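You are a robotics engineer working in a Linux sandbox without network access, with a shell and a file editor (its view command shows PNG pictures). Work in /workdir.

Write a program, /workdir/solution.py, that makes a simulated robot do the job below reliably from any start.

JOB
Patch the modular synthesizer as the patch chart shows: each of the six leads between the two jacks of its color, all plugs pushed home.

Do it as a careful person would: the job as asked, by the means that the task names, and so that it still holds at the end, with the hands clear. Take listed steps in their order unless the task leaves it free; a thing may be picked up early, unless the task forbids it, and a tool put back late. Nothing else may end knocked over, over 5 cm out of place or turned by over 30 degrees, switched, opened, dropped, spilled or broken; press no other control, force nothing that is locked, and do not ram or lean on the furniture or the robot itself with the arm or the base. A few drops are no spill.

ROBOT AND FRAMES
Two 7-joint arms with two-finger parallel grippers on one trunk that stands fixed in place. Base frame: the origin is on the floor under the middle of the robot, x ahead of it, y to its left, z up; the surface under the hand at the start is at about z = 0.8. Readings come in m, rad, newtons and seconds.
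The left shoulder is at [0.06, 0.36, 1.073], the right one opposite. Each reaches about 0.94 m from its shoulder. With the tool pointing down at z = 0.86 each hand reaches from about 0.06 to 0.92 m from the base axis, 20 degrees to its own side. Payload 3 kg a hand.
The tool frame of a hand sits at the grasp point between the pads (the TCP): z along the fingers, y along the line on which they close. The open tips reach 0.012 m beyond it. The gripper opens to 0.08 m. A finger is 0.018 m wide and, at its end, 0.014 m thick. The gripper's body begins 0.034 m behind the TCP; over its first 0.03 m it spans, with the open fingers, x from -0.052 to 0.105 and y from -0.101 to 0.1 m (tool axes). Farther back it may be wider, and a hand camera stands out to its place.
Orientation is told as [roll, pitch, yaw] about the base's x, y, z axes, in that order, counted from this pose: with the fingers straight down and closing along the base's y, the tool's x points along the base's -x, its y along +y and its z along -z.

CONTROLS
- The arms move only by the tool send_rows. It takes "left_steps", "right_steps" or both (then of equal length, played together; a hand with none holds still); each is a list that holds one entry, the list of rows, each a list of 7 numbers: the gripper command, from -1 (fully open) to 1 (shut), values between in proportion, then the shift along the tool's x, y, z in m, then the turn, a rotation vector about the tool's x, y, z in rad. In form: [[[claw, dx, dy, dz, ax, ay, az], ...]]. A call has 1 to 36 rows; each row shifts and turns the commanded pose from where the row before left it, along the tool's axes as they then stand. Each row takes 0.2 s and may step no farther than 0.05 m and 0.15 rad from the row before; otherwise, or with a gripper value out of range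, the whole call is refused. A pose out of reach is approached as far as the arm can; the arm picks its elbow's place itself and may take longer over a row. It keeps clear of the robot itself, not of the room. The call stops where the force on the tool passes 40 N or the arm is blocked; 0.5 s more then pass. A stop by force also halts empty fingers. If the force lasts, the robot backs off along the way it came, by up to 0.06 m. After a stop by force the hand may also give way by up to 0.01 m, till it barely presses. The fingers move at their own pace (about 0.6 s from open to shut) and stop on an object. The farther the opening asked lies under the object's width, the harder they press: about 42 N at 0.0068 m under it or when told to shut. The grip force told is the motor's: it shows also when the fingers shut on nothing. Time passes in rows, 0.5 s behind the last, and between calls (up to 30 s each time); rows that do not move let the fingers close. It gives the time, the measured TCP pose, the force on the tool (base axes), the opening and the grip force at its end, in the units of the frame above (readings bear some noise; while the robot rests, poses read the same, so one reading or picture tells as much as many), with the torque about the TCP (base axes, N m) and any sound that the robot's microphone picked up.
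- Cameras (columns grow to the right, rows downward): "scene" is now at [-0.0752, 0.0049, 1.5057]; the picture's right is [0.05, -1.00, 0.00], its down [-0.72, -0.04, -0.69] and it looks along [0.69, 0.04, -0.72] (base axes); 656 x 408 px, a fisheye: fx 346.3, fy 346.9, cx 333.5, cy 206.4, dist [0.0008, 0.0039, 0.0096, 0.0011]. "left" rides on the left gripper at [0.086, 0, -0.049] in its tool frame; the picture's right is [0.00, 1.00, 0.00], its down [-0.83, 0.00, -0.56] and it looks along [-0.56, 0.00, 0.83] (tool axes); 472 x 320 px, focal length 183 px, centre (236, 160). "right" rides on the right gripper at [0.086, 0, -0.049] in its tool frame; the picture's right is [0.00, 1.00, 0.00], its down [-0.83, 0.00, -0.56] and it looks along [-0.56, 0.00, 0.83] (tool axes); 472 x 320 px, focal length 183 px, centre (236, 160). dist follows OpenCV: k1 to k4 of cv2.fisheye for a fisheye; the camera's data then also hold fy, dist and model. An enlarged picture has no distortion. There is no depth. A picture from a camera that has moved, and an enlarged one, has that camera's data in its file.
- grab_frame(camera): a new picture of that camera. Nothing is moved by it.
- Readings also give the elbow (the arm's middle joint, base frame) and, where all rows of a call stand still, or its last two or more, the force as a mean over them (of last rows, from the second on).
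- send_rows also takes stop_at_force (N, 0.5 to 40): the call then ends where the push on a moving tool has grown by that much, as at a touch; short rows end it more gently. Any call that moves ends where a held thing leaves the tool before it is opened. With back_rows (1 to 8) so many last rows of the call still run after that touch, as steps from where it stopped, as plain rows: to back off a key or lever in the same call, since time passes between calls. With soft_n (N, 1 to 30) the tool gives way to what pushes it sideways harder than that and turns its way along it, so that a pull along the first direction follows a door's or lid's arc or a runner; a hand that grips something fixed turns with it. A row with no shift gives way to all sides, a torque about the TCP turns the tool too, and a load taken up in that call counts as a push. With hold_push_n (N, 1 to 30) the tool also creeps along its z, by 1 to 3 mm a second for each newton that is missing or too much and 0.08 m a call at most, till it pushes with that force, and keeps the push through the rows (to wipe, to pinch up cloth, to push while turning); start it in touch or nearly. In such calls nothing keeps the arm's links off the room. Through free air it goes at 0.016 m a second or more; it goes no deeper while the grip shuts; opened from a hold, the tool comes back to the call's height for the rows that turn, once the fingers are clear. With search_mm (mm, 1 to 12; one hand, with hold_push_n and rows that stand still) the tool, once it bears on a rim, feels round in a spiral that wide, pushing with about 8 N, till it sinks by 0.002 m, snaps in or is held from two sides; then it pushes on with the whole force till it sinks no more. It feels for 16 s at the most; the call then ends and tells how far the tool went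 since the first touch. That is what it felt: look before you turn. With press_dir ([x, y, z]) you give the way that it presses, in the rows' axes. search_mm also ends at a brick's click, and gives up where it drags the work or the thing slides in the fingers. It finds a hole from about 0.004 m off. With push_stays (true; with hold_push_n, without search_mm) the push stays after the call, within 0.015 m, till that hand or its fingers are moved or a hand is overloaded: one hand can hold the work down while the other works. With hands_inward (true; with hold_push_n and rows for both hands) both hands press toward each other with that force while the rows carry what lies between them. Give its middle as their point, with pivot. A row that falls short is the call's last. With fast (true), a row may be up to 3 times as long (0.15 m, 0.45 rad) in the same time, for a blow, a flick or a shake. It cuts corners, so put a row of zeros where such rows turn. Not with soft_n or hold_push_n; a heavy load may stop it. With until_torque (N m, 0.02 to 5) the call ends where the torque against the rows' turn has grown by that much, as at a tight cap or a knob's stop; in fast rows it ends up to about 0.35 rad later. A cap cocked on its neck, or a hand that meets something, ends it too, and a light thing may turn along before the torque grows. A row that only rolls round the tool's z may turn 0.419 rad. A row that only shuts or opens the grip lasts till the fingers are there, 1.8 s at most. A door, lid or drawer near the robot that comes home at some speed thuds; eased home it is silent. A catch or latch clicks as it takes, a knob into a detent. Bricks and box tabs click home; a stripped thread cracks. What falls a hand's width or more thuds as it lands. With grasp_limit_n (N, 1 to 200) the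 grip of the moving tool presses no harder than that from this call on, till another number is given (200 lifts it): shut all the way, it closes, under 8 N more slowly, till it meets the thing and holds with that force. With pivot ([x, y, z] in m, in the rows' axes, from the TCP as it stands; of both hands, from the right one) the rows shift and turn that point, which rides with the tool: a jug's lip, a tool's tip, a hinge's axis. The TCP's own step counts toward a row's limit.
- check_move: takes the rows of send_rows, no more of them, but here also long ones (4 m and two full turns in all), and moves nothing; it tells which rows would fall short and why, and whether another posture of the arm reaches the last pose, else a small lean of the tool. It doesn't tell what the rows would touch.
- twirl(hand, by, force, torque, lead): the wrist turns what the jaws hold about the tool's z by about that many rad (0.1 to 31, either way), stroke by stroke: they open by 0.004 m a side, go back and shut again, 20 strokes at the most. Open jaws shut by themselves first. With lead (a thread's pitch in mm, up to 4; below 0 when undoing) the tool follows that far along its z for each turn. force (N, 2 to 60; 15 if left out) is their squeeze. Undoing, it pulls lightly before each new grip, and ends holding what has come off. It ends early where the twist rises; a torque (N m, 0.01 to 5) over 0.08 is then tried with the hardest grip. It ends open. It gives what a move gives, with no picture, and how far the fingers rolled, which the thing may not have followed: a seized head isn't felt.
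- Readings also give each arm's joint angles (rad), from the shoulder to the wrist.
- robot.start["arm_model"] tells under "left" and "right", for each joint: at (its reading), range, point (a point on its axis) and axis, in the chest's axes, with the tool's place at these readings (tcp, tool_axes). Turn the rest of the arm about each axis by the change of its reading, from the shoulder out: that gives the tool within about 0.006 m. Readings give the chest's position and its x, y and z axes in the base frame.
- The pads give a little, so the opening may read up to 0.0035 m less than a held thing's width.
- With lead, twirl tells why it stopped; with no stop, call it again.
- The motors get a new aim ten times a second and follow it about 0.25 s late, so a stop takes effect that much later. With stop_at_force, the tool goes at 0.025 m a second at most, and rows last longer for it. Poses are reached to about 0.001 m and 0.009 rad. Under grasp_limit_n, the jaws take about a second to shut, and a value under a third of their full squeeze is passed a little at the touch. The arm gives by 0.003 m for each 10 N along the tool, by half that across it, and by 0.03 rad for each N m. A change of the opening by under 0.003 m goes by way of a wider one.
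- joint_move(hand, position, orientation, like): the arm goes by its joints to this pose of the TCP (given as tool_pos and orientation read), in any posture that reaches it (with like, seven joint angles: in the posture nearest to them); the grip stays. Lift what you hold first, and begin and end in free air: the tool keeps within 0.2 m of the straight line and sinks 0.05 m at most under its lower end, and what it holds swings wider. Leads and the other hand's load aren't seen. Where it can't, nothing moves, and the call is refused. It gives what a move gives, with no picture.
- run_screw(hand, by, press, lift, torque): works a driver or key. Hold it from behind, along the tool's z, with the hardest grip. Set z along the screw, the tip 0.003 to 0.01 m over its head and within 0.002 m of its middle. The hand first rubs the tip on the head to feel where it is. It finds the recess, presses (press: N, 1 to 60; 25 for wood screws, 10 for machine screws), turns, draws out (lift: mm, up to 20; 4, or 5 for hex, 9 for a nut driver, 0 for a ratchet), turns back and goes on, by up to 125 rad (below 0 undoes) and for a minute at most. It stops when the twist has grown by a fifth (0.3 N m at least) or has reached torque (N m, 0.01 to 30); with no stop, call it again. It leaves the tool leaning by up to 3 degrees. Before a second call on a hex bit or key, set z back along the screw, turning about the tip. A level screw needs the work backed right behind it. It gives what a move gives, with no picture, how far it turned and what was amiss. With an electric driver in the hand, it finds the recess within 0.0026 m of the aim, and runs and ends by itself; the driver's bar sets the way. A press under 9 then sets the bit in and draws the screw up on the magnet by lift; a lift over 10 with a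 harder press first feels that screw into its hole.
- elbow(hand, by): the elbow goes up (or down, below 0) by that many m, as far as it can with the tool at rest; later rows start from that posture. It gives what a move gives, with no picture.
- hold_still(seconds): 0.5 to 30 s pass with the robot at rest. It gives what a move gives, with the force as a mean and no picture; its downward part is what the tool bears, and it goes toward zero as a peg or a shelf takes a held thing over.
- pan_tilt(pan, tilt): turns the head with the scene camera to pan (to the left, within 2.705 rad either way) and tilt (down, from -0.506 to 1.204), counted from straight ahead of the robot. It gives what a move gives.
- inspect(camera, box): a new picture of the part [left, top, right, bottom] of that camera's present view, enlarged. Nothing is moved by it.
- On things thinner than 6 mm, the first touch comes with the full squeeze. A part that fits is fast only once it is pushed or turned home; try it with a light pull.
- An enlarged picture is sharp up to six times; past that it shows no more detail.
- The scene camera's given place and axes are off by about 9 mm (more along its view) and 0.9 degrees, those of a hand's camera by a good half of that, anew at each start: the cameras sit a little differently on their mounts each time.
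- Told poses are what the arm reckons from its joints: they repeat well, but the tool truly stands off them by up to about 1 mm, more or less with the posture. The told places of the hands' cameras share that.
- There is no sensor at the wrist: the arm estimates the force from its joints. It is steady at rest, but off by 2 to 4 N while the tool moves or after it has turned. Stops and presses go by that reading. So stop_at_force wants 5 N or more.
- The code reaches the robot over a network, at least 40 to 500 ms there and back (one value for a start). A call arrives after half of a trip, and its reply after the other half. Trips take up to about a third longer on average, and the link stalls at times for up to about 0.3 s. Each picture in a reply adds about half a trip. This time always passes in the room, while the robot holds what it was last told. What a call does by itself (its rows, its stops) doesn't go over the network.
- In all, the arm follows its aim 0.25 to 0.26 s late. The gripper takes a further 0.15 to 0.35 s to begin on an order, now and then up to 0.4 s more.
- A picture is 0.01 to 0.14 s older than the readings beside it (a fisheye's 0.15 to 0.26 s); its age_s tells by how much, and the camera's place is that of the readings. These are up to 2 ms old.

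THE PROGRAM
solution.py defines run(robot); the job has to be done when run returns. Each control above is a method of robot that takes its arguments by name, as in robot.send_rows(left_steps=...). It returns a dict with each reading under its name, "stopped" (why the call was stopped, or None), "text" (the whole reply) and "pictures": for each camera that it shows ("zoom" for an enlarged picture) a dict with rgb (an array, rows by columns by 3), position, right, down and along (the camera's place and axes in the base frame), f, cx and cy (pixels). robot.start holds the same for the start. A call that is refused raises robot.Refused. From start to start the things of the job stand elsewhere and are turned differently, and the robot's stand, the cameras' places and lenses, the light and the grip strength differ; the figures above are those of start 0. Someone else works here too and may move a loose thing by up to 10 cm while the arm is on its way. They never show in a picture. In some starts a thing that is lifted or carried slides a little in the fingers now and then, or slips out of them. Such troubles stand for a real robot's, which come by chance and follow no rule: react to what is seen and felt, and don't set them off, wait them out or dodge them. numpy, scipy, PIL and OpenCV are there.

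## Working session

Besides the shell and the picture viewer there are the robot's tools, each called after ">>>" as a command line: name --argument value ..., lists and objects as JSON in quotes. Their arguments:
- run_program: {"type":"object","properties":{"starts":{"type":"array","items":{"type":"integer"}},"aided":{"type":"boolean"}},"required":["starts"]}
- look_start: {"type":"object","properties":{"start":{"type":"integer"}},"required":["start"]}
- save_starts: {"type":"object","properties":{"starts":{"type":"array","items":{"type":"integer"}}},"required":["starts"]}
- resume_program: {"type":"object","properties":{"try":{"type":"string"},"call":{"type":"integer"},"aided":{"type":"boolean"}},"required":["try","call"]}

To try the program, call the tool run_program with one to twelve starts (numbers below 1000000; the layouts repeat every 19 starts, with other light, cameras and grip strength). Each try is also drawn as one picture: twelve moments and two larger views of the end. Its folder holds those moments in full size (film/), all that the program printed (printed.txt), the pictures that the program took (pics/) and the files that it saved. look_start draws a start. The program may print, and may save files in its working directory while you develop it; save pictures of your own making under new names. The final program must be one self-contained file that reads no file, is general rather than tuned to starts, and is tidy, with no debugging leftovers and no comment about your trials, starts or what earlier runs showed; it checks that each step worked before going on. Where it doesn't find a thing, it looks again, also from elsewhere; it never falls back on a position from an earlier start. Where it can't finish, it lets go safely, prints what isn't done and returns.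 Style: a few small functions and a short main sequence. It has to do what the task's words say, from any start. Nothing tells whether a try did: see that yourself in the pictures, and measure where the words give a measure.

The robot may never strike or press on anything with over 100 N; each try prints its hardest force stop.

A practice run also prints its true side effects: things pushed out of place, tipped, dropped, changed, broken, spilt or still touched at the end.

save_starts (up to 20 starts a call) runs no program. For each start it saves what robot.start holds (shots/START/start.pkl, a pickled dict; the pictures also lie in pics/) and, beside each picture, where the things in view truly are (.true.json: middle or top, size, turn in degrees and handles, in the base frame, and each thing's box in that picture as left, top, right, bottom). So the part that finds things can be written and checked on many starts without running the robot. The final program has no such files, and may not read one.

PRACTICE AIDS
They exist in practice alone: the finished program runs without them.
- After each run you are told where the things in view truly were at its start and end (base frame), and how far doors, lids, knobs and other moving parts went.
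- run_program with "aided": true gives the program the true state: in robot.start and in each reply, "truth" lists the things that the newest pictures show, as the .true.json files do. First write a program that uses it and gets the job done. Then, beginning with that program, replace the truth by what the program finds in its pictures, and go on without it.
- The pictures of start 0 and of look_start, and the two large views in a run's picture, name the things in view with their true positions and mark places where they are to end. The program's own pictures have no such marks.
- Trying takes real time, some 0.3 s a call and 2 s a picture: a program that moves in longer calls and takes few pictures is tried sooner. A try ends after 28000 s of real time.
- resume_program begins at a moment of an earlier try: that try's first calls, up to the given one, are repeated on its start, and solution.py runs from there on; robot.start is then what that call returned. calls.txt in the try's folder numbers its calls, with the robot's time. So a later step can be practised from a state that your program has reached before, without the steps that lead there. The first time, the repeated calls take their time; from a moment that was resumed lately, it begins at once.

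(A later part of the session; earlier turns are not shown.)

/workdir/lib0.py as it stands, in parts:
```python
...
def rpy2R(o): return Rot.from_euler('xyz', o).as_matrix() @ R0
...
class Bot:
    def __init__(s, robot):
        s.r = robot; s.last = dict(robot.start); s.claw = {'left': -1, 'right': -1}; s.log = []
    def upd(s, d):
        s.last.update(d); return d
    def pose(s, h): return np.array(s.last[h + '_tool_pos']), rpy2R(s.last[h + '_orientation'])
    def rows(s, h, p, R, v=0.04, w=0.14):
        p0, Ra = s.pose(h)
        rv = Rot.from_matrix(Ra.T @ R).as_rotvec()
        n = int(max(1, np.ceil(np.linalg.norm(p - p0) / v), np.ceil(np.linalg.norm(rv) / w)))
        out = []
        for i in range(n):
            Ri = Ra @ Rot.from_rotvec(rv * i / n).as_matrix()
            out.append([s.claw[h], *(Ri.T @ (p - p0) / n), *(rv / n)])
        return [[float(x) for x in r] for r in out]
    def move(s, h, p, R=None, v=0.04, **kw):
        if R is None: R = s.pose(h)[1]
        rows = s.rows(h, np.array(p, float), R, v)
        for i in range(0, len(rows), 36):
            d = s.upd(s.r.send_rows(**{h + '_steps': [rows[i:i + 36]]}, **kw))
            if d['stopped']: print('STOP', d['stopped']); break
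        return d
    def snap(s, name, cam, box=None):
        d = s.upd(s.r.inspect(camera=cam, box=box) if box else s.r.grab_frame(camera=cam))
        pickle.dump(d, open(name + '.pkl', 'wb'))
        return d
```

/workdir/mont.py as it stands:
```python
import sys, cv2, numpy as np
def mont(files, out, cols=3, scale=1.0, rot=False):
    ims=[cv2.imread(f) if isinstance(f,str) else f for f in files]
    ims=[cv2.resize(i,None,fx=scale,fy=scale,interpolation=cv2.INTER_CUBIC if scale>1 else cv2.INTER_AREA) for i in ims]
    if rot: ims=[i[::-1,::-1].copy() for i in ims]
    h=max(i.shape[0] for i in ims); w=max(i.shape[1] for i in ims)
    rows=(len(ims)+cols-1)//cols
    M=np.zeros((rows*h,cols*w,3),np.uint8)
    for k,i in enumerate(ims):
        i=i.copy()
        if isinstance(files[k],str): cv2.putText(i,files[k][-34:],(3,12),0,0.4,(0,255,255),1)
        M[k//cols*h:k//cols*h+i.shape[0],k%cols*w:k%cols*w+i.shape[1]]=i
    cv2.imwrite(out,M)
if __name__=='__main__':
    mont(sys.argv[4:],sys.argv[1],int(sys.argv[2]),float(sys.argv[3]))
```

>>> run_program --starts '[0]' --aided true

```text
start 0: the program ran to its end; ended at 28 s after 24 calls; force stops 0; side effects: none; picture: runs/004_start0/film.png
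truly, at the start (base frame, m): green patch lead middle [0.599, 0.134, 0.803]; green plug middle [0.587, 0.273, 0.806], turned -177.0 degrees; green plug middle [0.6, -0.006, 0.806], turned -177.0 degrees; orange patch lead middle [0.628, 0.136, 0.803]; orange plug middle [0.617, 0.275, 0.806], turned -177.0 degrees; orange plug middle [0.63, -0.003, 0.806], turned -177.0 degrees; red patch lead middle [0.664, 0.124, 0.803]; red plug middle [0.65, 0.263, 0.806], turned -176.0 degrees; red plug middle [0.667, -0.016, 0.806], turned -176.0 degrees; purple patch lead middle [0.712, 0.122, 0.803]; purple plug middle [0.705, 0.261, 0.806], turned -179.0 degrees; purple plug middle [0.709, -0.018, 0.806], turned -179.0 degrees; yellow patch lead middle [0.752, 0.129, 0.803]; yellow plug middle [0.754, 0.268, 0.806], turned 177.0 degrees; yellow plug middle [0.74, -0.01, 0.806], turned 177.0 degrees; blue patch lead middle [0.817, 0.161, 0.803]
truly, at the end (base frame, m): green patch lead middle [0.599, 0.134, 0.803]; green plug middle [0.6, -0.006, 0.806], turned -178.0 degrees; orange patch lead middle [0.628, 0.136, 0.803]; orange plug middle [0.63, -0.003, 0.806], turned -177.0 degrees; red patch lead middle [0.664, 0.124, 0.803]; red plug middle [0.667, -0.016, 0.806], turned -176.0 degrees; purple patch lead middle [0.712, 0.122, 0.803]; purple plug middle [0.709, -0.018, 0.806], turned -179.0 degrees; yellow patch lead middle [0.752, 0.129, 0.803]; yellow plug middle [0.74, -0.01, 0.806], turned 177.0 degrees; blue patch lead middle [0.817, 0.161, 0.803]; blue plug middle [0.818, 0.021, 0.806], turned -177.0 degrees; modular synthesizer middle [0.671, -0.207, 0.825], turned -89.0 degrees; patch chart middle [0.784, -0.22, 0.909], turned -90.0 degrees; board tray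 middle [0.88, -0.14, 0.806], turned -90.0 degrees; circuit board middle [0.865, -0.084, 0.81], turned -93.0 degrees
[1.0, 0.0, -0.0001], [0.0, 1.0, 0.0], [0.0001, 0.0, 1.0]]
head pan, tilt: [0.054, 0.81]
STOP stopped in row 9 (left hand): the force on the tool changed by as much as was asked; the commanded pose now lies on the row's line, as far along as the tool got
t: 15.9
left_tool_pos: [0.6004, -0.0009, 0.8267]
left_orientation: [0.002, -0.691, -1.529]
left_ft_force: [0.2, -0.4, 1.3]
left_moment: [0.2, -0.01, -0.05]
left_finger_gap: 0.024
left_finger_force: 0.0
left_joint angles: [-0.002, 0.695, 0.579, 1.983, 0.867, 0.335, -1.92]
left_elbow: [0.315, 0.315, 1.2711]
right_tool_pos: [0.4197, -0.1699, 0.9599]
right_orientation: [-0.016, -0.79, 0.703]
right_ft_force: [1.2, -1.6, -0.4]
right_moment: [-0.05, -0.06, 0.07]
right_finger_gap: 0.0801
right_finger_force: 0.0
right_joint angles: [0.4, -0.281, 0.202, 2.737, 2.4, 0.15, -2.442]
right_elbow: [0.044, -0.3489, 1.3989]
left joints allow a turn about the tool's z of: [3.142, -4.189]
chest position: [0.0002, 0.0001, 1.0729]
chest axes: [[1.0, 0.0, 0.0], [0.0, 1.0, 0.0], [0.0, 0.0, 1.0]]
head pan, tilt: [0.054, 0.81]
stopped in row 9 (left hand): the force on the tool changed by as much as was asked; the commanded pose now lies on the row's line, as far along as the tool got
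t: 18.4
left_tool_pos: [0.6001, -0.0008, 0.828]
left_orientation: [0.003, -0.702, -1.532]
left_ft_force: [0.3, -1.7, 0.8]
left_mean force: [0.49, -1.69, 1.08]
left_moment: [0.05, 0.13, 0.04]
left_finger_gap: 0.0
left_finger_force: 32.0
left_joint angles: [-0.014, 0.696, 0.592, 1.984, 0.876, 0.337, -1.936]
left_elbow: [0.3159, 0.317, 1.2718]
right_tool_pos: [0.4197, -0.1699, 0.9599]
right_orientation: [-0.016, -0.79, 0.703]
right_ft_force: [-0.9, -1.9, -1.3]
right_mean force: [-0.68, -1.86, -1.39]
right_moment: [-0.11, -0.19, -0.05]
right_finger_gap: 0.0801
right_finger_force: 0.1
right_joint angles: [0.4, -0.281, 0.202, 2.737, 2.4, 0.15, -2.442]
right_elbow: [0.044, -0.3489, 1.3989]
left joints allow a turn about the tool's z of: [3.142, -4.189]
chest position: [0.0002, 0.0001, 1.0729]
chest axes: [[1.0, 0.0, 0.0], [0.0, 1.0, 0.0], [0.0, 0.0, 1.0]]
head pan, tilt: [0.054, 0.81]
[('green patch lead', [0.599, 0.134, 0.803], None, None), ('green plug', [0.587, 0.273, 0.806], -178.0, 90), ('green plug', [0.6, -0.006, 0.806], -178.0, 90)]
[('green patch lead', [0.599, 0.134, 0.803], None, None), ('green plug', [0.6, -0.006, 0.806], -178.0, 90)]
[('green patch lead', [0.599, 0.134, 0.803], None, None), ('green plug', [0.6, -0.006, 0.806], -178.0, 90)]
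taken
```

```bash
cd /workdir; cat > v.py <<'E'
import sys,glob
from mont import mont
# usage: v.py run cols scale [first last]
r=glob.glob('/workdir/runs/'+sys.argv[1]+'*')[0]
fs=sorted(f for f in glob.glob(r+'/pics/*.png') if '/000_' not in f)
if len(sys.argv)>4:
    if ',' in sys.argv[4] or len(sys.argv)==5: fs=[fs[int(i)] for i in sys.argv[4].split(',') if i]
    else: fs=fs[int(sys.argv[4]):int(sys.argv[5])]
mont(fs,'/workdir/my/a.png',int(sys.argv[2]),float(sys.argv[3]),True)
E
python3 v.py 004 3 1.2 0 9
```

```text
(no output)
```

View /workdir/my/a.png

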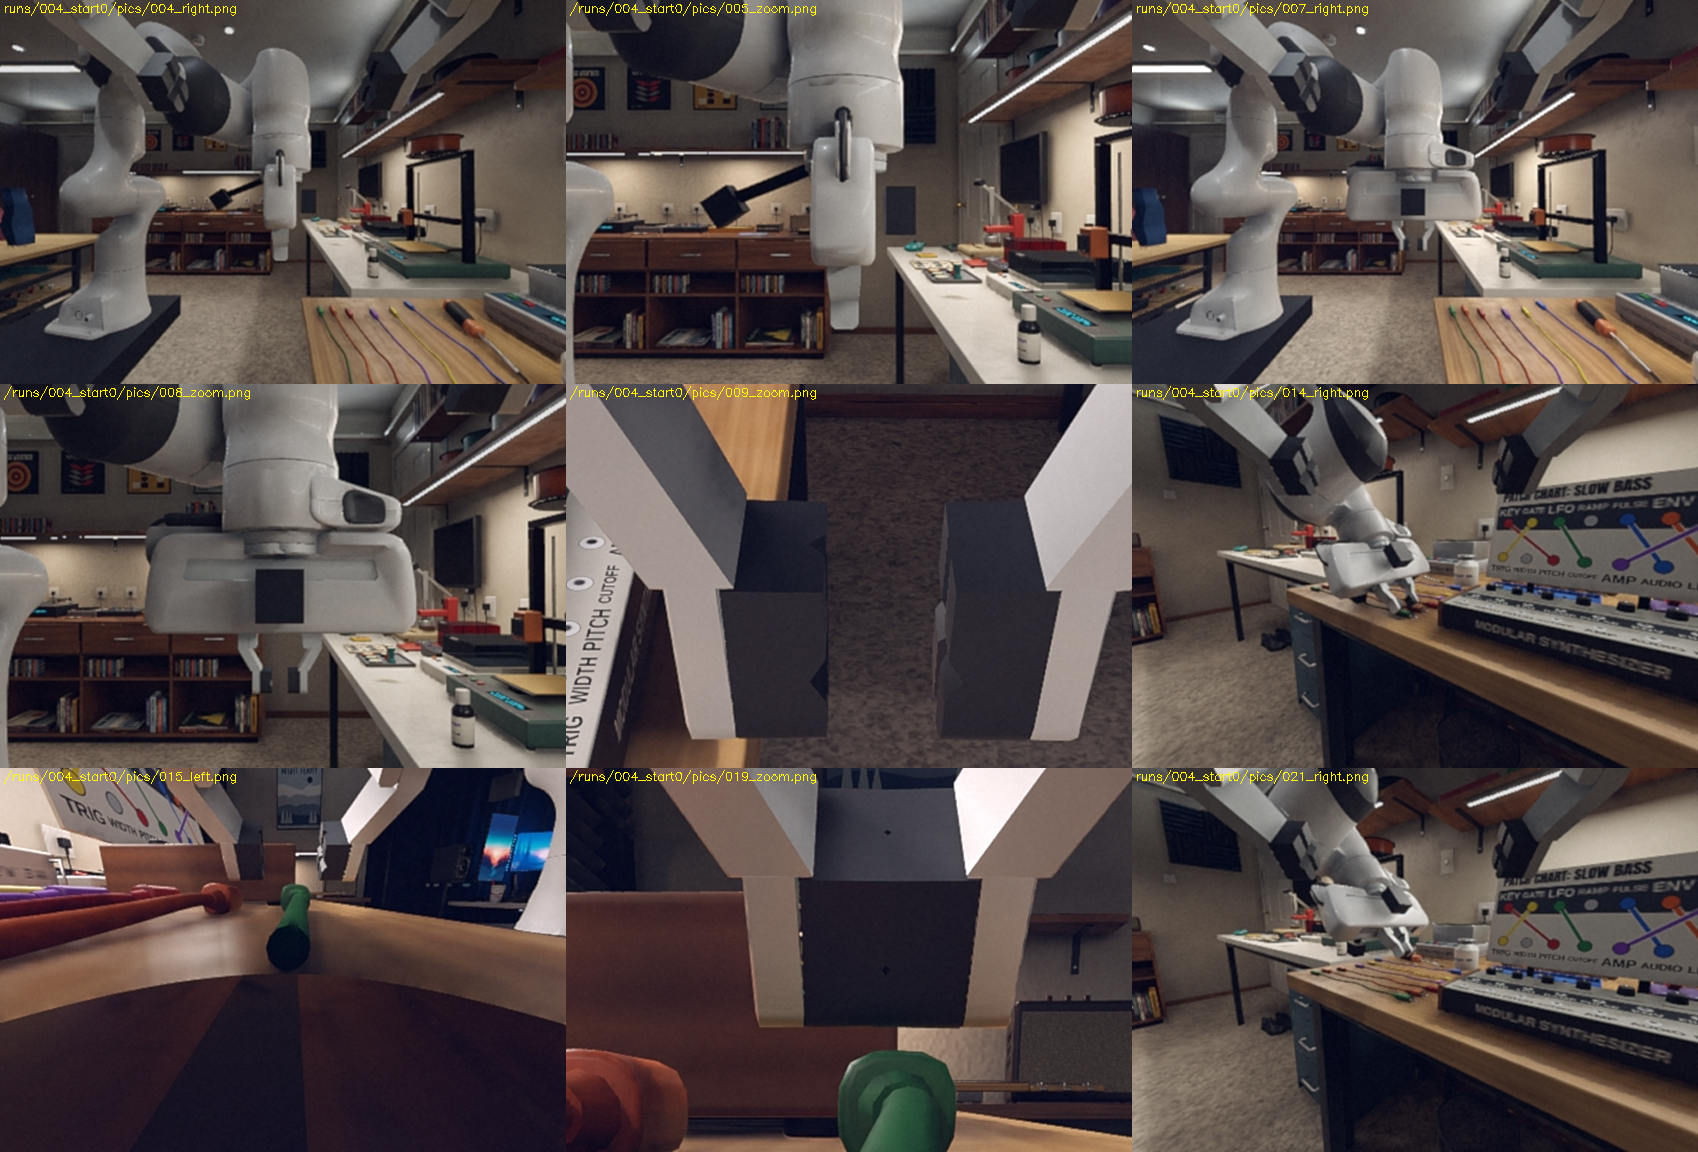

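```bash
cd /workdir; cat >> lib0.py <<'E'
def toolR(z, x):
    z = np.array(z, float); z /= np.linalg.norm(z); x = np.array(x, float); x -= z * (x @ z); x /= np.linalg.norm(x)
    return np.stack([x, np.cross(z, x), z], 1)
def tr(d, n):
    print([(t['name'], t['centre'], t.get('yaw'), t.get('tilt')) for t in d.get('truth', []) if n in t['name']])
def short(b, h):
    d = b.last
    print(d['t'], h, d[h + '_tool_pos'], d[h + '_orientation'], 'F', d[h + '_ft_force'], 'gap', d[h + '_finger_gap'], d[h + '_finger_force'], 'q', d[h + '_joint angles'], d['stopped'], [l for l in d['text'].split('\n') if not l.startswith(('left', 'right', 'chest', 'head', 't:'))])
def grip(b, h, c):
    b.claw[h] = c
    b.upd(b.r.send_rows(**{h + '_steps': [[[c, 0, 0, 0, 0, 0, 0]]]})); short(b, h)
E
cat lib0.py - > solution.py <<'E'
def run(robot):
    b = Bot(robot)
    a = np.array([0.013, -0.279, 0]); a /= np.linalg.norm(a)
    R = toolR([0, 0, -1], a)
    b.claw['left'] = 0.4
    p = np.array([0.587, 0.273, 0.806]) - a * 0.0
    R = toolR([0, 0, -1], -a)
    b.move('right', [0.42, 0.0, 0.93], toolR([0.8, 0.4, -0.5], [0, 0, -1])); short(b, 'right')
    b.move('left', p + [0, 0, 0.04], R); short(b, 'left')
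    d = b.move('left', p + [0, 0, -0.005], R, v=0.005, stop_at_force=6); short(b, 'left')
    b.move('left', b.pose('left')[0] + [0, 0, 0.001], R); short(b, 'left')
    b.snap('a', 'left', [177, 220, 295, 300])
    grip(b, 'left', 1)
    b.snap('a', 'left', [177, 220, 295, 300])
    b.move('left', p + [0, -0.02, 0.08], R); short(b, 'left')
    tr(b.snap('a', 'right'), 'green')
    b.move('left', p + [0, -0.08, 0.16], R); short(b, 'left')
    tr(b.snap('a', 'right'), 'green')
    b.move('left', p + [0, -0.1, 0.32], R); short(b, 'left')
    tr(b.snap('a', 'right'), 'green')
    b.snap('a', 'left', [177, 220, 295, 300])
    R2 = toolR([0, -1, -0.3], [0, 0, -1])
    b.move('left', p + [0, -0.1, 0.32], R2); short(b, 'left')
    tr(b.snap('a', 'right'), 'green')
    b.upd(robot.hold_still(seconds=3))
    tr(b.snap('a', 'right'), 'green')
    tr(b.snap('a', 'scene', [200, 30, 400, 230]), 'green')
E
```

```text
(no output)
```

>>> run_program --starts '[0]' --aided true

```text
start 0: the program ran to its end; ended at 24 s after 19 calls; force stops 0; side effects: none; picture: runs/005_start0/film.png
truly, at the start (base frame, m): green patch lead middle [0.599, 0.134, 0.803]; green plug middle [0.587, 0.273, 0.806], turned -177.0 degrees; green plug middle [0.6, -0.006, 0.806], turned -177.0 degrees; orange patch lead middle [0.628, 0.136, 0.803]; orange plug middle [0.617, 0.275, 0.806], turned -177.0 degrees; orange plug middle [0.63, -0.003, 0.806], turned -177.0 degrees; red patch lead middle [0.664, 0.124, 0.803]; red plug middle [0.65, 0.263, 0.806], turned -176.0 degrees; red plug middle [0.667, -0.016, 0.806], turned -176.0 degrees; purple patch lead middle [0.712, 0.122, 0.803]; purple plug middle [0.705, 0.261, 0.806], turned -179.0 degrees; purple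 plug middle [0.709, -0.018, 0.806], turned -179.0 degrees; yellow patch lead middle [0.752, 0.129, 0.803]; yellow plug middle [0.754, 0.268, 0.806], turned 177.0 degrees; yellow plug middle [0.74, -0.01, 0.806], turned 177.0 degrees; blue patch lead middle [0.817, 0.161, 0.803]
truly, at the end (base frame, m): green patch lead middle [0.599, 0.134, 0.803]; green plug middle [0.587, 0.273, 0.806], turned -177.0 degrees; green plug middle [0.6, -0.006, 0.806], turned -177.0 degrees; orange patch lead middle [0.628, 0.136, 0.803]; orange plug middle [0.617, 0.275, 0.806], turned -177.0 degrees; orange plug middle [0.63, -0.003, 0.806], turned -177.0 degrees; red patch lead middle [0.664, 0.124, 0.803]; red plug middle [0.65, 0.263, 0.806], turned -176.0 degrees; red plug middle [0.667, -0.016, 0.806], turned -176.0 degrees; purple patch lead middle [0.712, 0.122, 0.803]; purple plug middle [0.705, 0.261, 0.806], turned -179.0 degrees; purple plug middle [0.709, -0.018, 0.806], turned -179.0 degrees; yellow patch lead middle [0.752, 0.129, 0.803]; yellow plug middle [0.754, 0.268, 0.806], turned 177.0 degrees; yellow plug middle [0.74, -0.01, 0.806], turned 177.0 degrees; blue patch lead middle [0.817, 0.161, 0.803]
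] None []
STOP stopped in row 7 (left hand): the force on the tool changed by as much as was asked; the commanded pose now lies on the row's line, as far along as the tool got
9.7 left [0.5868, 0.2729, 0.8233] [0.0, 0.003, -1.52] F [-0.6, -2.7, 0.2] gap 0.0243 0.0 q [0.047, 0.393, 0.108, 2.274, -0.096, 0.478, -1.286] stopped in row 7 (left hand): the force on the tool changed by as much as was asked; the commanded pose now lies on the row's line, as far along as the tool got ["stopped in row 7 (left hand): the force on the tool changed by as much as was asked; the commanded pose now lies on the row's line, as far along as the tool got"]
10.5 left [0.5867, 0.2728, 0.8246] [0.0, -0.005, -1.529] F [0.0, -2.7, -0.3] gap 0.0243 0.0 q [0.037, 0.391, 0.119, 2.276, -0.086, 0.478, -1.307] None []
11.9 left [0.5868, 0.273, 0.8246] [0.0, -0.005, -1.529] F [0.1, -3.2, -0.4] gap 0.0 29.6 q [0.037, 0.391, 0.119, 2.276, -0.086, 0.478, -1.307] None []
13.3 left [0.5869, 0.2526, 0.886] [0.003, 0.002, -1.52] F [-1.9, -0.1, 0.2] gap 0.0 28.9 q [0.054, 0.258, 0.145, 2.269, -0.068, 0.616, -1.271] None []
[('green patch lead', [0.599, 0.134, 0.803], None, None), ('green plug', [0.587, 0.273, 0.806], -177.0, 90), ('green plug', [0.6, -0.006, 0.806], -177.0, 90)]
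14.7 left [0.5868, 0.1941, 0.9658] [-0.005, 0.002, -1.529] F [-1.2, 0.3, 0.7] gap 0.0 28.6 q [0.11, 0.148, 0.199, 2.171, -0.04, 0.829, -1.196] None []
[('green patch lead', [0.599, 0.134, 0.803], None, None), ('green plug', [0.587, 0.273, 0.806], -177.0, 90), ('green plug', [0.6, -0.006, 0.806], -177.0, 90)]
16.6 left [0.587, 0.1725, 1.1261] [0.0, 0.0, -1.52] F [-0.6, -0.9, -0.2] gap 0.0 28.7 q [0.124, 0.0, 0.218, 1.925, 0.0, 1.216, -1.18] None []
[('green patch lead', [0.599, 0.134, 0.803], None, None), ('green plug', [0.587, 0.273, 0.806], -177.0, 90), ('green plug', [0.6, -0.006, 0.806], -177.0, 90)]
19.6 left [0.5869, 0.173, 1.126] [0.019, -1.285, -1.591] F [-2.4, 0.9, -0.9] gap 0.0 28.5 q [-0.002, 0.033, 0.007, 2.152, 1.337, 1.403, -2.171] None []
[('green patch lead', [0.599, 0.134, 0.803], None, None), ('green plug', [0.587, 0.273, 0.806], -177.0, 90), ('green plug', [0.6, -0.006, 0.806], -177.0, 90)]
[('green patch lead', [0.599, 0.134, 0.803], None, None), ('green plug', [0.587, 0.273, 0.806], -177.0, 90), ('green plug', [0.6, -0.006, 0.806], -177.0, 90)]
[('green patch lead', [0.599, 0.134, 0.803], None, None), ('green plug', [0.587, 0.273, 0.806], -177.0, 90), ('green plug', [0.6, -0.006, 0.806], -177.0, 90)]
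```

```bash
cd /workdir; cat runs/005*/printed.txt | head -8; python3 v.py 005 3 1.2 0 8
```

```text
4.8 right [0.4197, -0.0001, 0.9301] [0.005, -1.059, 0.455] F [0.0, -1.4, -0.1] gap 0.0801 0.0 q [-0.784, 0.848, 1.515, 2.662, -2.522, 1.051, 2.073] None []
7.7 left [0.5869, 0.2724, 0.847] [0.0, 0.003, -1.526] F [1.4, 0.8, -0.3] gap 0.0243 0.1 q [0.044, 0.337, 0.117, 2.279, -0.082, 0.529, -1.3] None []
STOP stopped in row 7 (left hand): the force on the tool changed by as much as was asked; the commanded pose now lies on the row's line, as far along as the tool got
9.7 left [0.5868, 0.2729, 0.8233] [0.0, 0.003, -1.52] F [-0.6, -2.7, 0.2] gap 0.0243 0.0 q [0.047, 0.393, 0.108, 2.274, -0.096, 0.478, -1.286] stopped in row 7 (left hand): the force on the tool changed by as much as was asked; the commanded pose now lies on the row's line, as far along as the tool got ["stopped in row 7 (left hand): the force on the tool changed by as much as was asked; the commanded pose now lies on the row's line, as far along as the tool got"]
10.5 left [0.5867, 0.2728, 0.8246] [0.0, -0.005, -1.529] F [0.0, -2.7, -0.3] gap 0.0243 0.0 q [0.037, 0.391, 0.119, 2.276, -0.086, 0.478, -1.307] None []
11.9 left [0.5868, 0.273, 0.8246] [0.0, -0.005, -1.529] F [0.1, -3.2, -0.4] gap 0.0 29.6 q [0.037, 0.391, 0.119, 2.276, -0.086, 0.478, -1.307] None []
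13.3 left [0.5869, 0.2526, 0.886] [0.003, 0.002, -1.52] F [-1.9, -0.1, 0.2] gap 0.0 28.9 q [0.054, 0.258, 0.145, 2.269, -0.068, 0.616, -1.271] None []
[('green patch lead', [0.599, 0.134, 0.803], None, None), ('green plug', [0.587, 0.273, 0.806], -177.0, 90), ('green plug', [0.6, -0.006, 0.806], -177.0, 90)]
```

View /workdir/my/a.png

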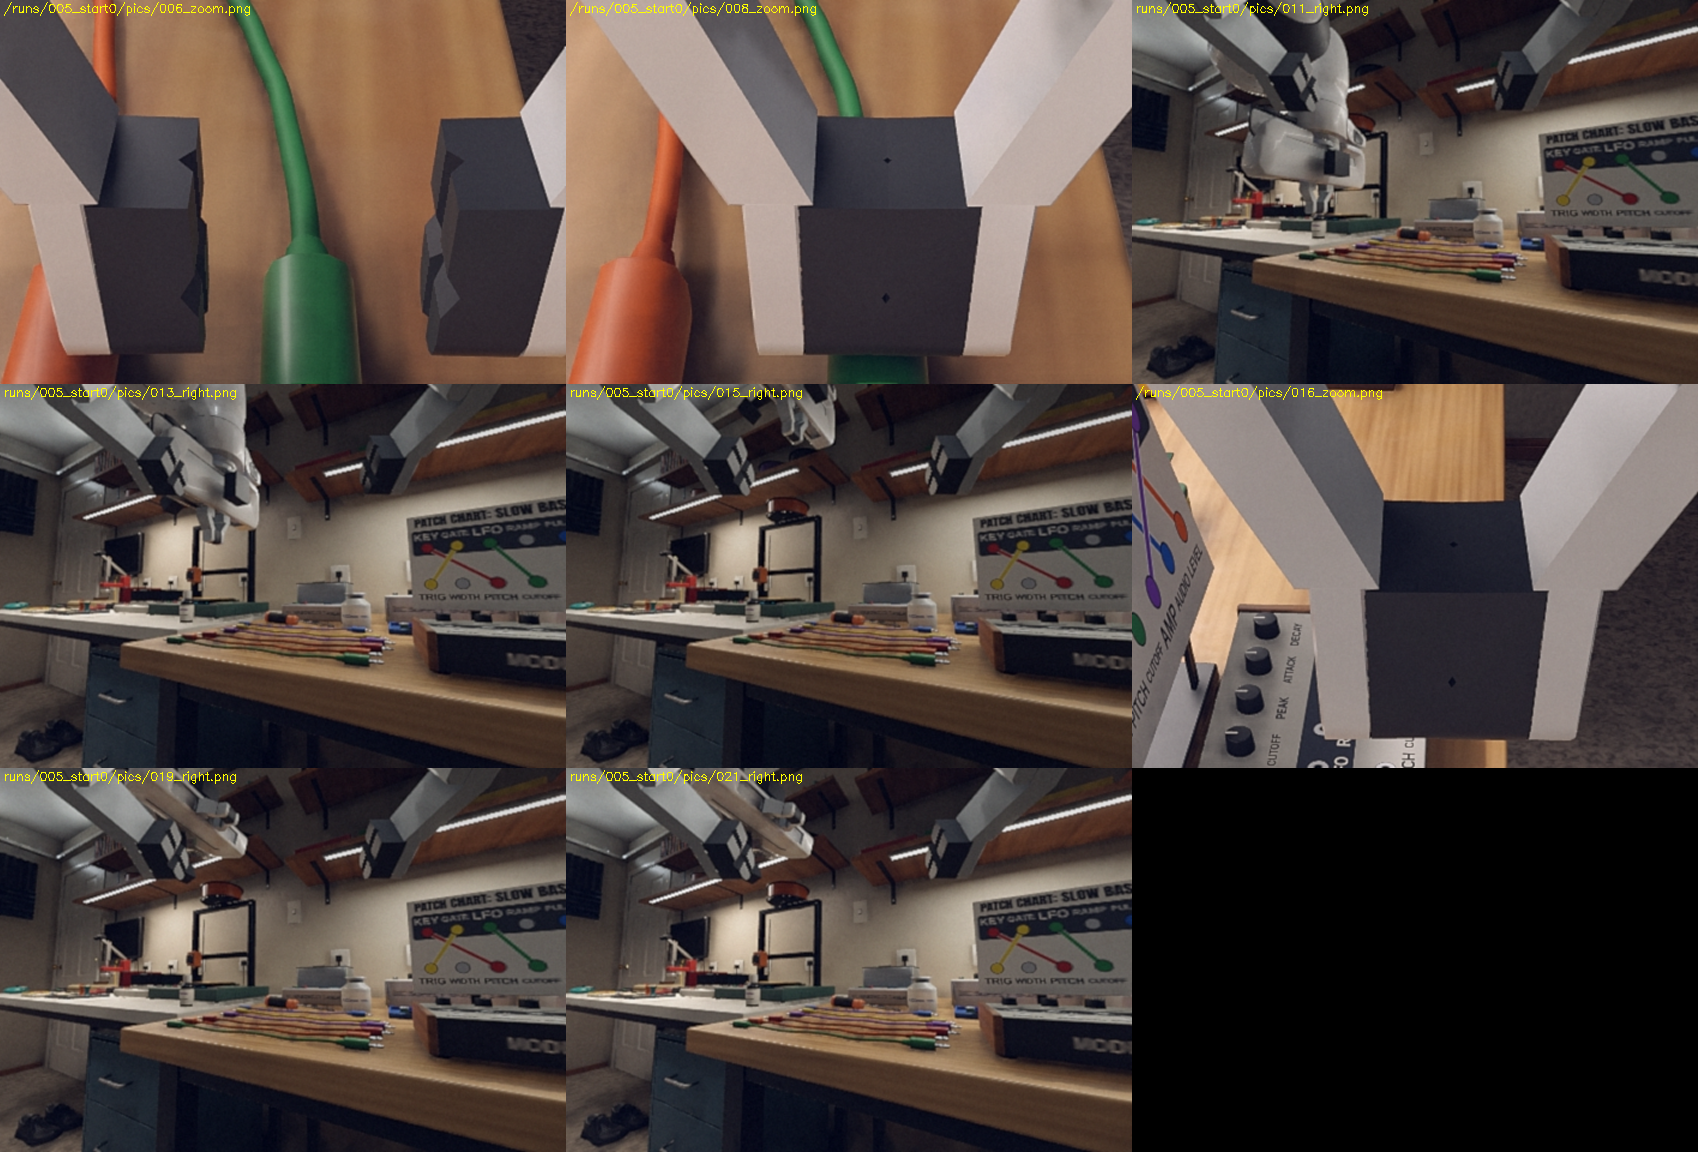

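```bash
cd /workdir; python3 - <<'E'
s=open('lib0.py').read()
s=s.replace("s.log = []","s.cmd = {h: s.pose(h) for h in s.claw}")
s=s.replace("p0, Ra = s.pose(h)","p0, Ra = s.cmd[h]").replace("R = s.pose(h)[1]","R = s.cmd[h][1]")
s=s.replace("""            if d['stopped']: print('STOP', d['stopped']); break
        return d""","""            if d['stopped']: print('STOP', d['stopped'][:100]); s.cmd[h] = s.pose(h); return d
        s.cmd[h] = (np.array(p, float), R)
        return d""")
s=s.replace("d['stopped'], [l for","[l[:150] for l").replace("for l l in","for l in")
open('lib0.py','w').write(s)
t=open('solution.py').read(); t=t[t.index('def run'):].replace("= 0.4\n","= 0.58\n").replace("[0.42, 0.0, 0.93], toolR([0.8, 0.4, -0.5]","[0.44, 0.06, 1.05], toolR([0.8, 0.3, -0.6]")
open('solution.py','w').write(s+t)
E
```

```text
(no output)
```

>>> run_program --starts '[0]' --aided true

```text
start 0: the program ran to its end; ended at 22 s after 19 calls; force stops 0; side effects: msyn green a is still touched; picture: runs/006_start0/film.png
truly, at the start (base frame, m): green patch lead middle [0.599, 0.134, 0.803]; green plug middle [0.587, 0.273, 0.806], turned -177.0 degrees; green plug middle [0.6, -0.006, 0.806], turned -177.0 degrees; orange patch lead middle [0.628, 0.136, 0.803]; orange plug middle [0.617, 0.275, 0.806], turned -177.0 degrees; orange plug middle [0.63, -0.003, 0.806], turned -177.0 degrees; red patch lead middle [0.664, 0.124, 0.803]; red plug middle [0.65, 0.263, 0.806], turned -176.0 degrees; red plug middle [0.667, -0.016, 0.806], turned -176.0 degrees; purple patch lead middle [0.712, 0.122, 0.803]; purple plug middle [0.705, 0.261, 0.806], turned -179.0 degrees; purple plug middle [0.709, -0.018, 0.806], turned -179.0 degrees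; yellow patch lead middle [0.752, 0.129, 0.803]; yellow plug middle [0.754, 0.268, 0.806], turned 177.0 degrees; yellow plug middle [0.74, -0.01, 0.806], turned 177.0 degrees; blue patch lead middle [0.817, 0.161, 0.803]
truly, at the end (base frame, m): green patch lead middle [0.594, 0.118, 1.078]; green plug middle [0.588, 0.168, 1.125], turned 177.0 degrees; green plug middle [0.595, 0.1, 0.943], turned -165.0 degrees; orange patch lead middle [0.628, 0.136, 0.803]; orange plug middle [0.617, 0.275, 0.806], turned -177.0 degrees; orange plug middle [0.63, -0.003, 0.806], turned -177.0 degrees; red patch lead middle [0.664, 0.124, 0.803]; red plug middle [0.65, 0.263, 0.806], turned -176.0 degrees; red plug middle [0.667, -0.016, 0.806], turned -176.0 degrees; purple patch lead middle [0.712, 0.122, 0.803]; purple plug middle [0.705, 0.261, 0.806], turned -179.0 degrees; purple plug middle [0.709, -0.018, 0.806], turned -179.0 degrees; yellow patch lead middle [0.752, 0.129, 0.803]; yellow plug middle [0.754, 0.268, 0.806], turned 177.0 degrees; yellow plug middle [0.74, -0.01, 0.806], turned 177.0 degrees; blue patch lead middle [0.817, 0.161, 0.803]
0.96, 0.361] F [-0.3, -0.4, -0.4] gap 0.0801 0.0 q [0.099, -0.103, 0.712, 2.374, -1.705, 0.325, 2.039] []
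5.3 left [0.5867, 0.2724, 0.847] [0.003, 0.003, -1.527] F [-0.1, -0.1, -0.1] gap 0.0165 0.1 q [0.044, 0.337, 0.115, 2.281, -0.086, 0.525, -1.3] []
STOP stopped in row 9 (left hand): the force on the tool changed by as much as was asked; the commanded p
7.9 left [0.5871, 0.273, 0.8124] [0.003, 0.003, -1.522] F [0.8, 1.1, 0.1] gap 0.0165 0.0 q [0.051, 0.421, 0.105, 2.271, -0.105, 0.454, -1.283] ["stopped in row 9 (left hand): the force on the tool changed by as much as was asked; the commanded pose now lies on the row's line, as far along as th"]
8.7 left [0.5871, 0.2726, 0.8134] [-0.003, -0.004, -1.525] F [0.7, 0.4, -0.3] gap 0.0165 0.0 q [0.042, 0.419, 0.113, 2.267, -0.094, 0.463, -1.297] []
10.2 left [0.5869, 0.2728, 0.813] [-0.004, -0.002, -1.524] F [1.1, 0.0, -0.4] gap 0.0105 42.2 q [0.042, 0.421, 0.112, 2.267, -0.094, 0.461, -1.295] []
11.4 left [0.5872, 0.2529, 0.8856] [-0.005, -0.002, -1.524] F [0.0, 0.3, -2.2] gap 0.0105 41.6 q [0.047, 0.26, 0.15, 2.265, -0.061, 0.625, -1.281] []
[('green patch lead', [0.599, 0.124, 0.837], None, None), ('green plug', [0.587, 0.253, 0.88], -177.0, 90), ('green plug', [0.599, -0.009, 0.806], -179.0, 90)]
12.8 left [0.587, 0.1937, 0.9665] [-0.005, -0.002, -1.524] F [0.6, -0.8, -1.6] gap 0.0105 41.7 q [0.106, 0.147, 0.202, 2.171, -0.037, 0.829, -1.194] []
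[('green patch lead', [0.6, 0.085, 0.89], None, None), ('green plug', [0.587, 0.193, 0.96], -177.0, 90), ('green plug', [0.6, -0.024, 0.809], -178.0, 70)]
14.7 left [0.587, 0.1739, 1.1266] [-0.004, -0.002, -1.524] F [0.8, 0.4, 0.2] gap 0.0105 41.7 q [0.119, 0.0, 0.22, 1.923, 0.003, 1.222, -1.187] []
[('green patch lead', [0.595, 0.08, 1.036], None, None), ('green plug', [0.587, 0.174, 1.12], -177.0, 90), ('green plug', [0.597, 0.023, 0.909], -171.0, 19)]
17.7 left [0.5875, 0.1737, 1.1266] [-0.002, -1.287, -1.571] F [0.0, 1.3, -1.7] gap 0.0105 42.6 q [-0.009, 0.037, 0.012, 2.149, 1.337, 1.408, -2.164] []
[('green patch lead', [0.594, 0.11, 1.084], None, None), ('green plug', [0.588, 0.168, 1.125], 177.0, 17), ('green plug', [0.594, 0.087, 0.951], -166.0, 2)]
[('green patch lead', [0.594, 0.118, 1.078], None, None), ('green plug', [0.588, 0.168, 1.125], 177.0, 17), ('green plug', [0.595, 0.1, 0.943], -165.0, 2)]
[('green patch lead', [0.594, 0.118, 1.078], None, None), ('green plug', [0.588, 0.168, 1.125], 177.0, 17), ('green plug', [0.595, 0.1, 0.943], -165.0, 2)]
```

```bash
cd /workdir; cat runs/006*/printed.txt | head -6; python3 v.py 006 3 1.2 0 8
```

```text
2.5 right [0.4397, 0.06, 1.0504] [-0.002, -0.96, 0.361] F [-0.3, -0.4, -0.4] gap 0.0801 0.0 q [0.099, -0.103, 0.712, 2.374, -1.705, 0.325, 2.039] []
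5.3 left [0.5867, 0.2724, 0.847] [0.003, 0.003, -1.527] F [-0.1, -0.1, -0.1] gap 0.0165 0.1 q [0.044, 0.337, 0.115, 2.281, -0.086, 0.525, -1.3] []
STOP stopped in row 9 (left hand): the force on the tool changed by as much as was asked; the commanded p
7.9 left [0.5871, 0.273, 0.8124] [0.003, 0.003, -1.522] F [0.8, 1.1, 0.1] gap 0.0165 0.0 q [0.051, 0.421, 0.105, 2.271, -0.105, 0.454, -1.283] ["stopped in row 9 (left hand): the force on the tool changed by as much as was asked; the commanded pose now lies on the row's line, as far along as th"]
8.7 left [0.5871, 0.2726, 0.8134] [-0.003, -0.004, -1.525] F [0.7, 0.4, -0.3] gap 0.0165 0.0 q [0.042, 0.419, 0.113, 2.267, -0.094, 0.463, -1.297] []
10.2 left [0.5869, 0.2728, 0.813] [-0.004, -0.002, -1.524] F [1.1, 0.0, -0.4] gap 0.0105 42.2 q [0.042, 0.421, 0.112, 2.267, -0.094, 0.461, -1.295] []
```

View /workdir/my/a.png

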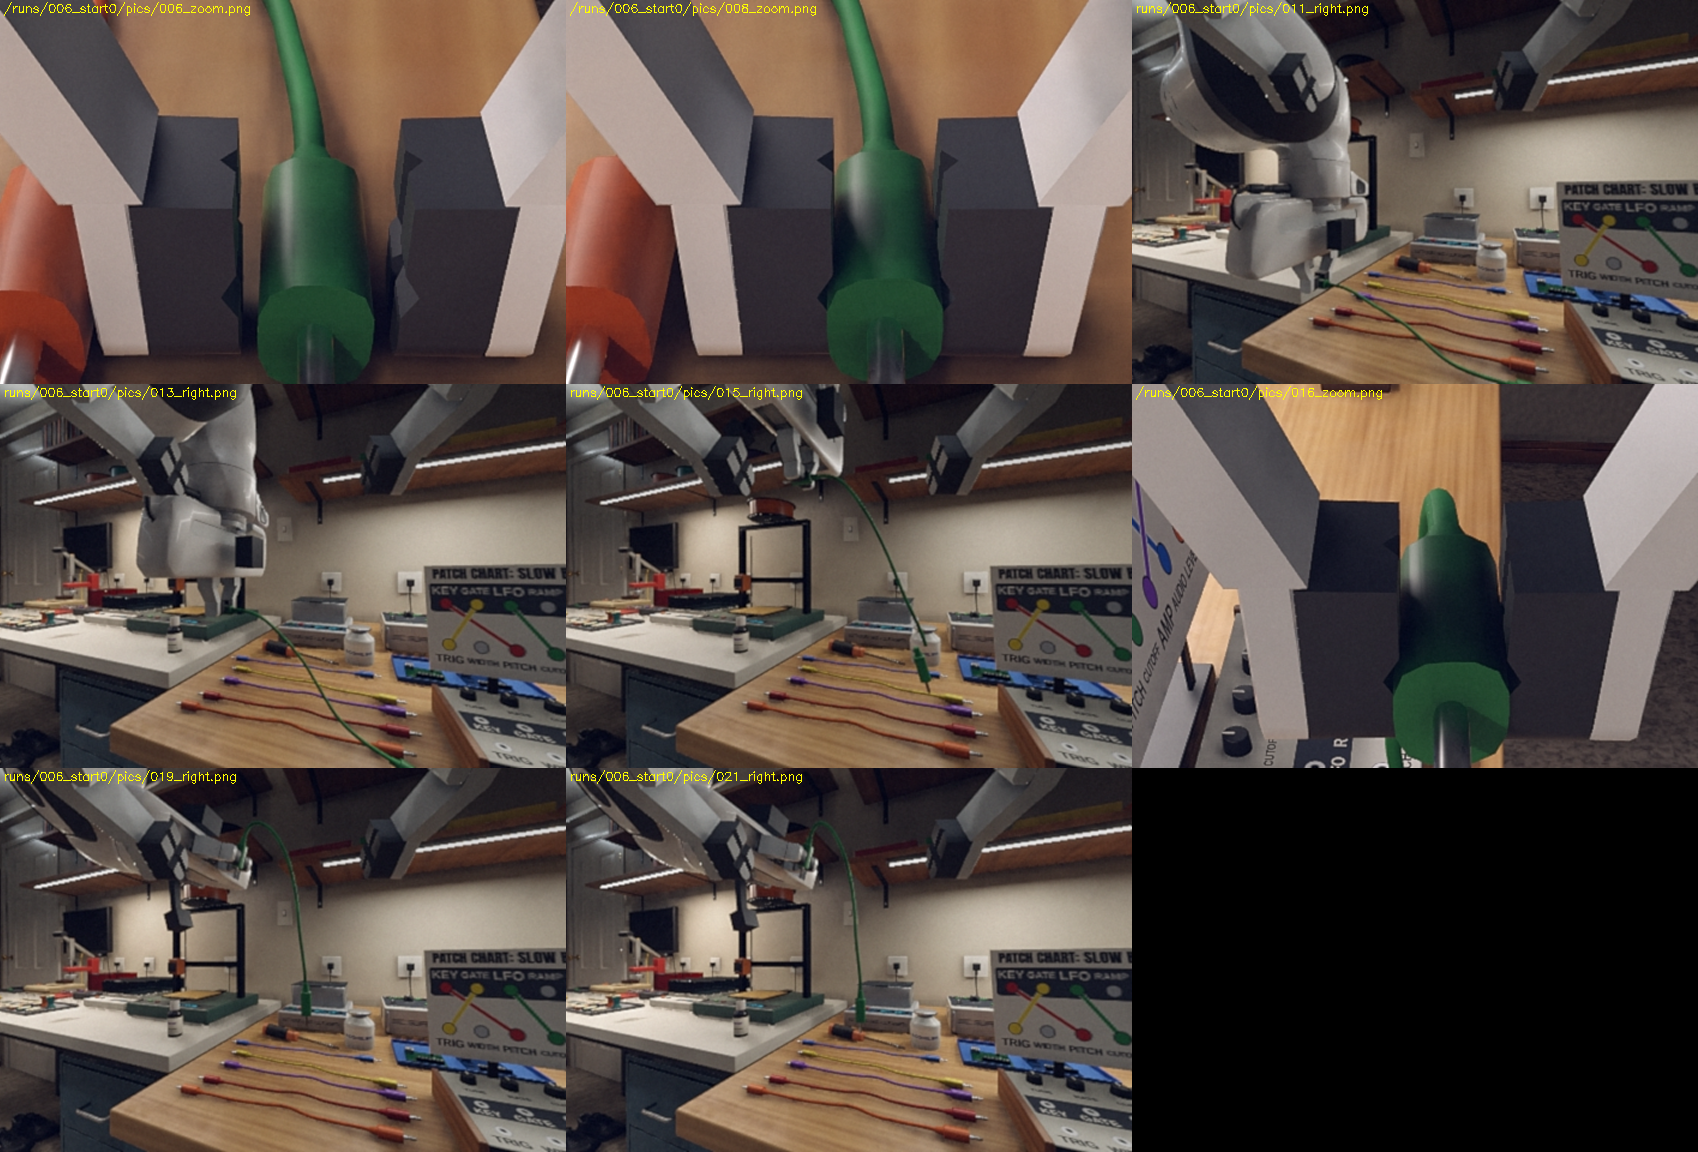

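```bash
cd /workdir; cat >> lib0.py <<'E'
CAM = np.array([0.086, 0, -0.049]); CA = np.array([-0.5616, 0, 0.8274]); CD = np.array([-0.8274, 0, -0.5616])
def look(eye, at, xdir):
    eye = np.array(eye, float); al = np.array(at) - eye
    Rc = toolR(al, xdir)
    R = Rc @ np.stack([-CD, [0, 1, 0], CA], 1).T
    R = Rot.from_matrix(R).as_matrix()
    return eye - R @ CAM, R
E
cat lib0.py - > solution.py <<'E'
def run(robot):
    b = Bot(robot)
    b.move('right', *look([0.6, -0.25, 1.12], [0.66, -0.25, 0.84], [-1, 0, 0])); short(b, 'right')
    d = b.snap('r_over', 'right')
    b.move('left', *look([0.6, 0.1, 1.12], [0.7, 0.08, 0.8], [-1, 0, 0])); short(b, 'left')
    b.snap('l_over', 'left')
    b.snap('l_over2', 'left', [79, 53, 393, 267])
    b.snap('l_fing', 'left', [96, 130, 376, 320])
    b.snap('r_fing', 'right', [96, 130, 376, 320])
    b.move('left', [0.5, 0.3, 1.1])
    d = b.snap('r_over2', 'right', [118, 80, 354, 240])
    S = [t for t in d['truth'] if 'synth' in t['name']]
    if not S:
        d = b.snap('r_x', 'right', [196, 130, 276, 190]); S = [t for t in d['truth'] if 'synth' in t['name']]
    print([t for t in d['truth'] if 'synth' in t['name'] or 'chart' in t['name']])
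    c = np.array(S[0]['centre']) + [-0.02, 0, 0.015]
    for i, (e, x) in enumerate([([-0.04, 0, 0.24], [-1, 0, 0]), ([-0.05, 0.1, 0.24], [-1, 0.7, 0]), ([-0.05, -0.1, 0.24], [-1, -0.7, 0]), ([-0.17, 0, 0.16], [-1, 0, 0]),
                              ([-0.05, 0.03, 0.26], [0, 1, 0]), ([-0.05, -0.03, 0.26], [0, -1, 0])]):
        b.move('right', *look(c + e, c, x)); short(b, 'right')
        b.snap('r_%d' % i, 'right', [118, 80, 354, 240] if i < 4 else [96, 65, 376, 255])
    b.move('right', *look(c + [-0.17, 0, 0.2], c + [0.15, 0, 0.08], [-1, 0, 0])); short(b, 'right')
    d = b.snap('r_chart', 'right', [106, 72, 366, 248])
    print([t for t in d['truth'] if 'chart' in t['name']])
    b.move('right', [0.45, -0.55, 1.1], rpy2R([0, 0, 0]))
    for i, (e, x) in enumerate([([-0.15, 0.2, 0.25], [-1, 1, 0]), ([-0.03, 0.27, 0.25], [0, 1, 0]), ([-0.25, 0.1, 0.25], [-1, 0.3, 0])]):
        b.move('left', *look(c + e, c, x)); short(b, 'left')
        b.snap('l_%d' % i, 'left', [158, 107, 314, 213])
E
```

```text
(no output)
```

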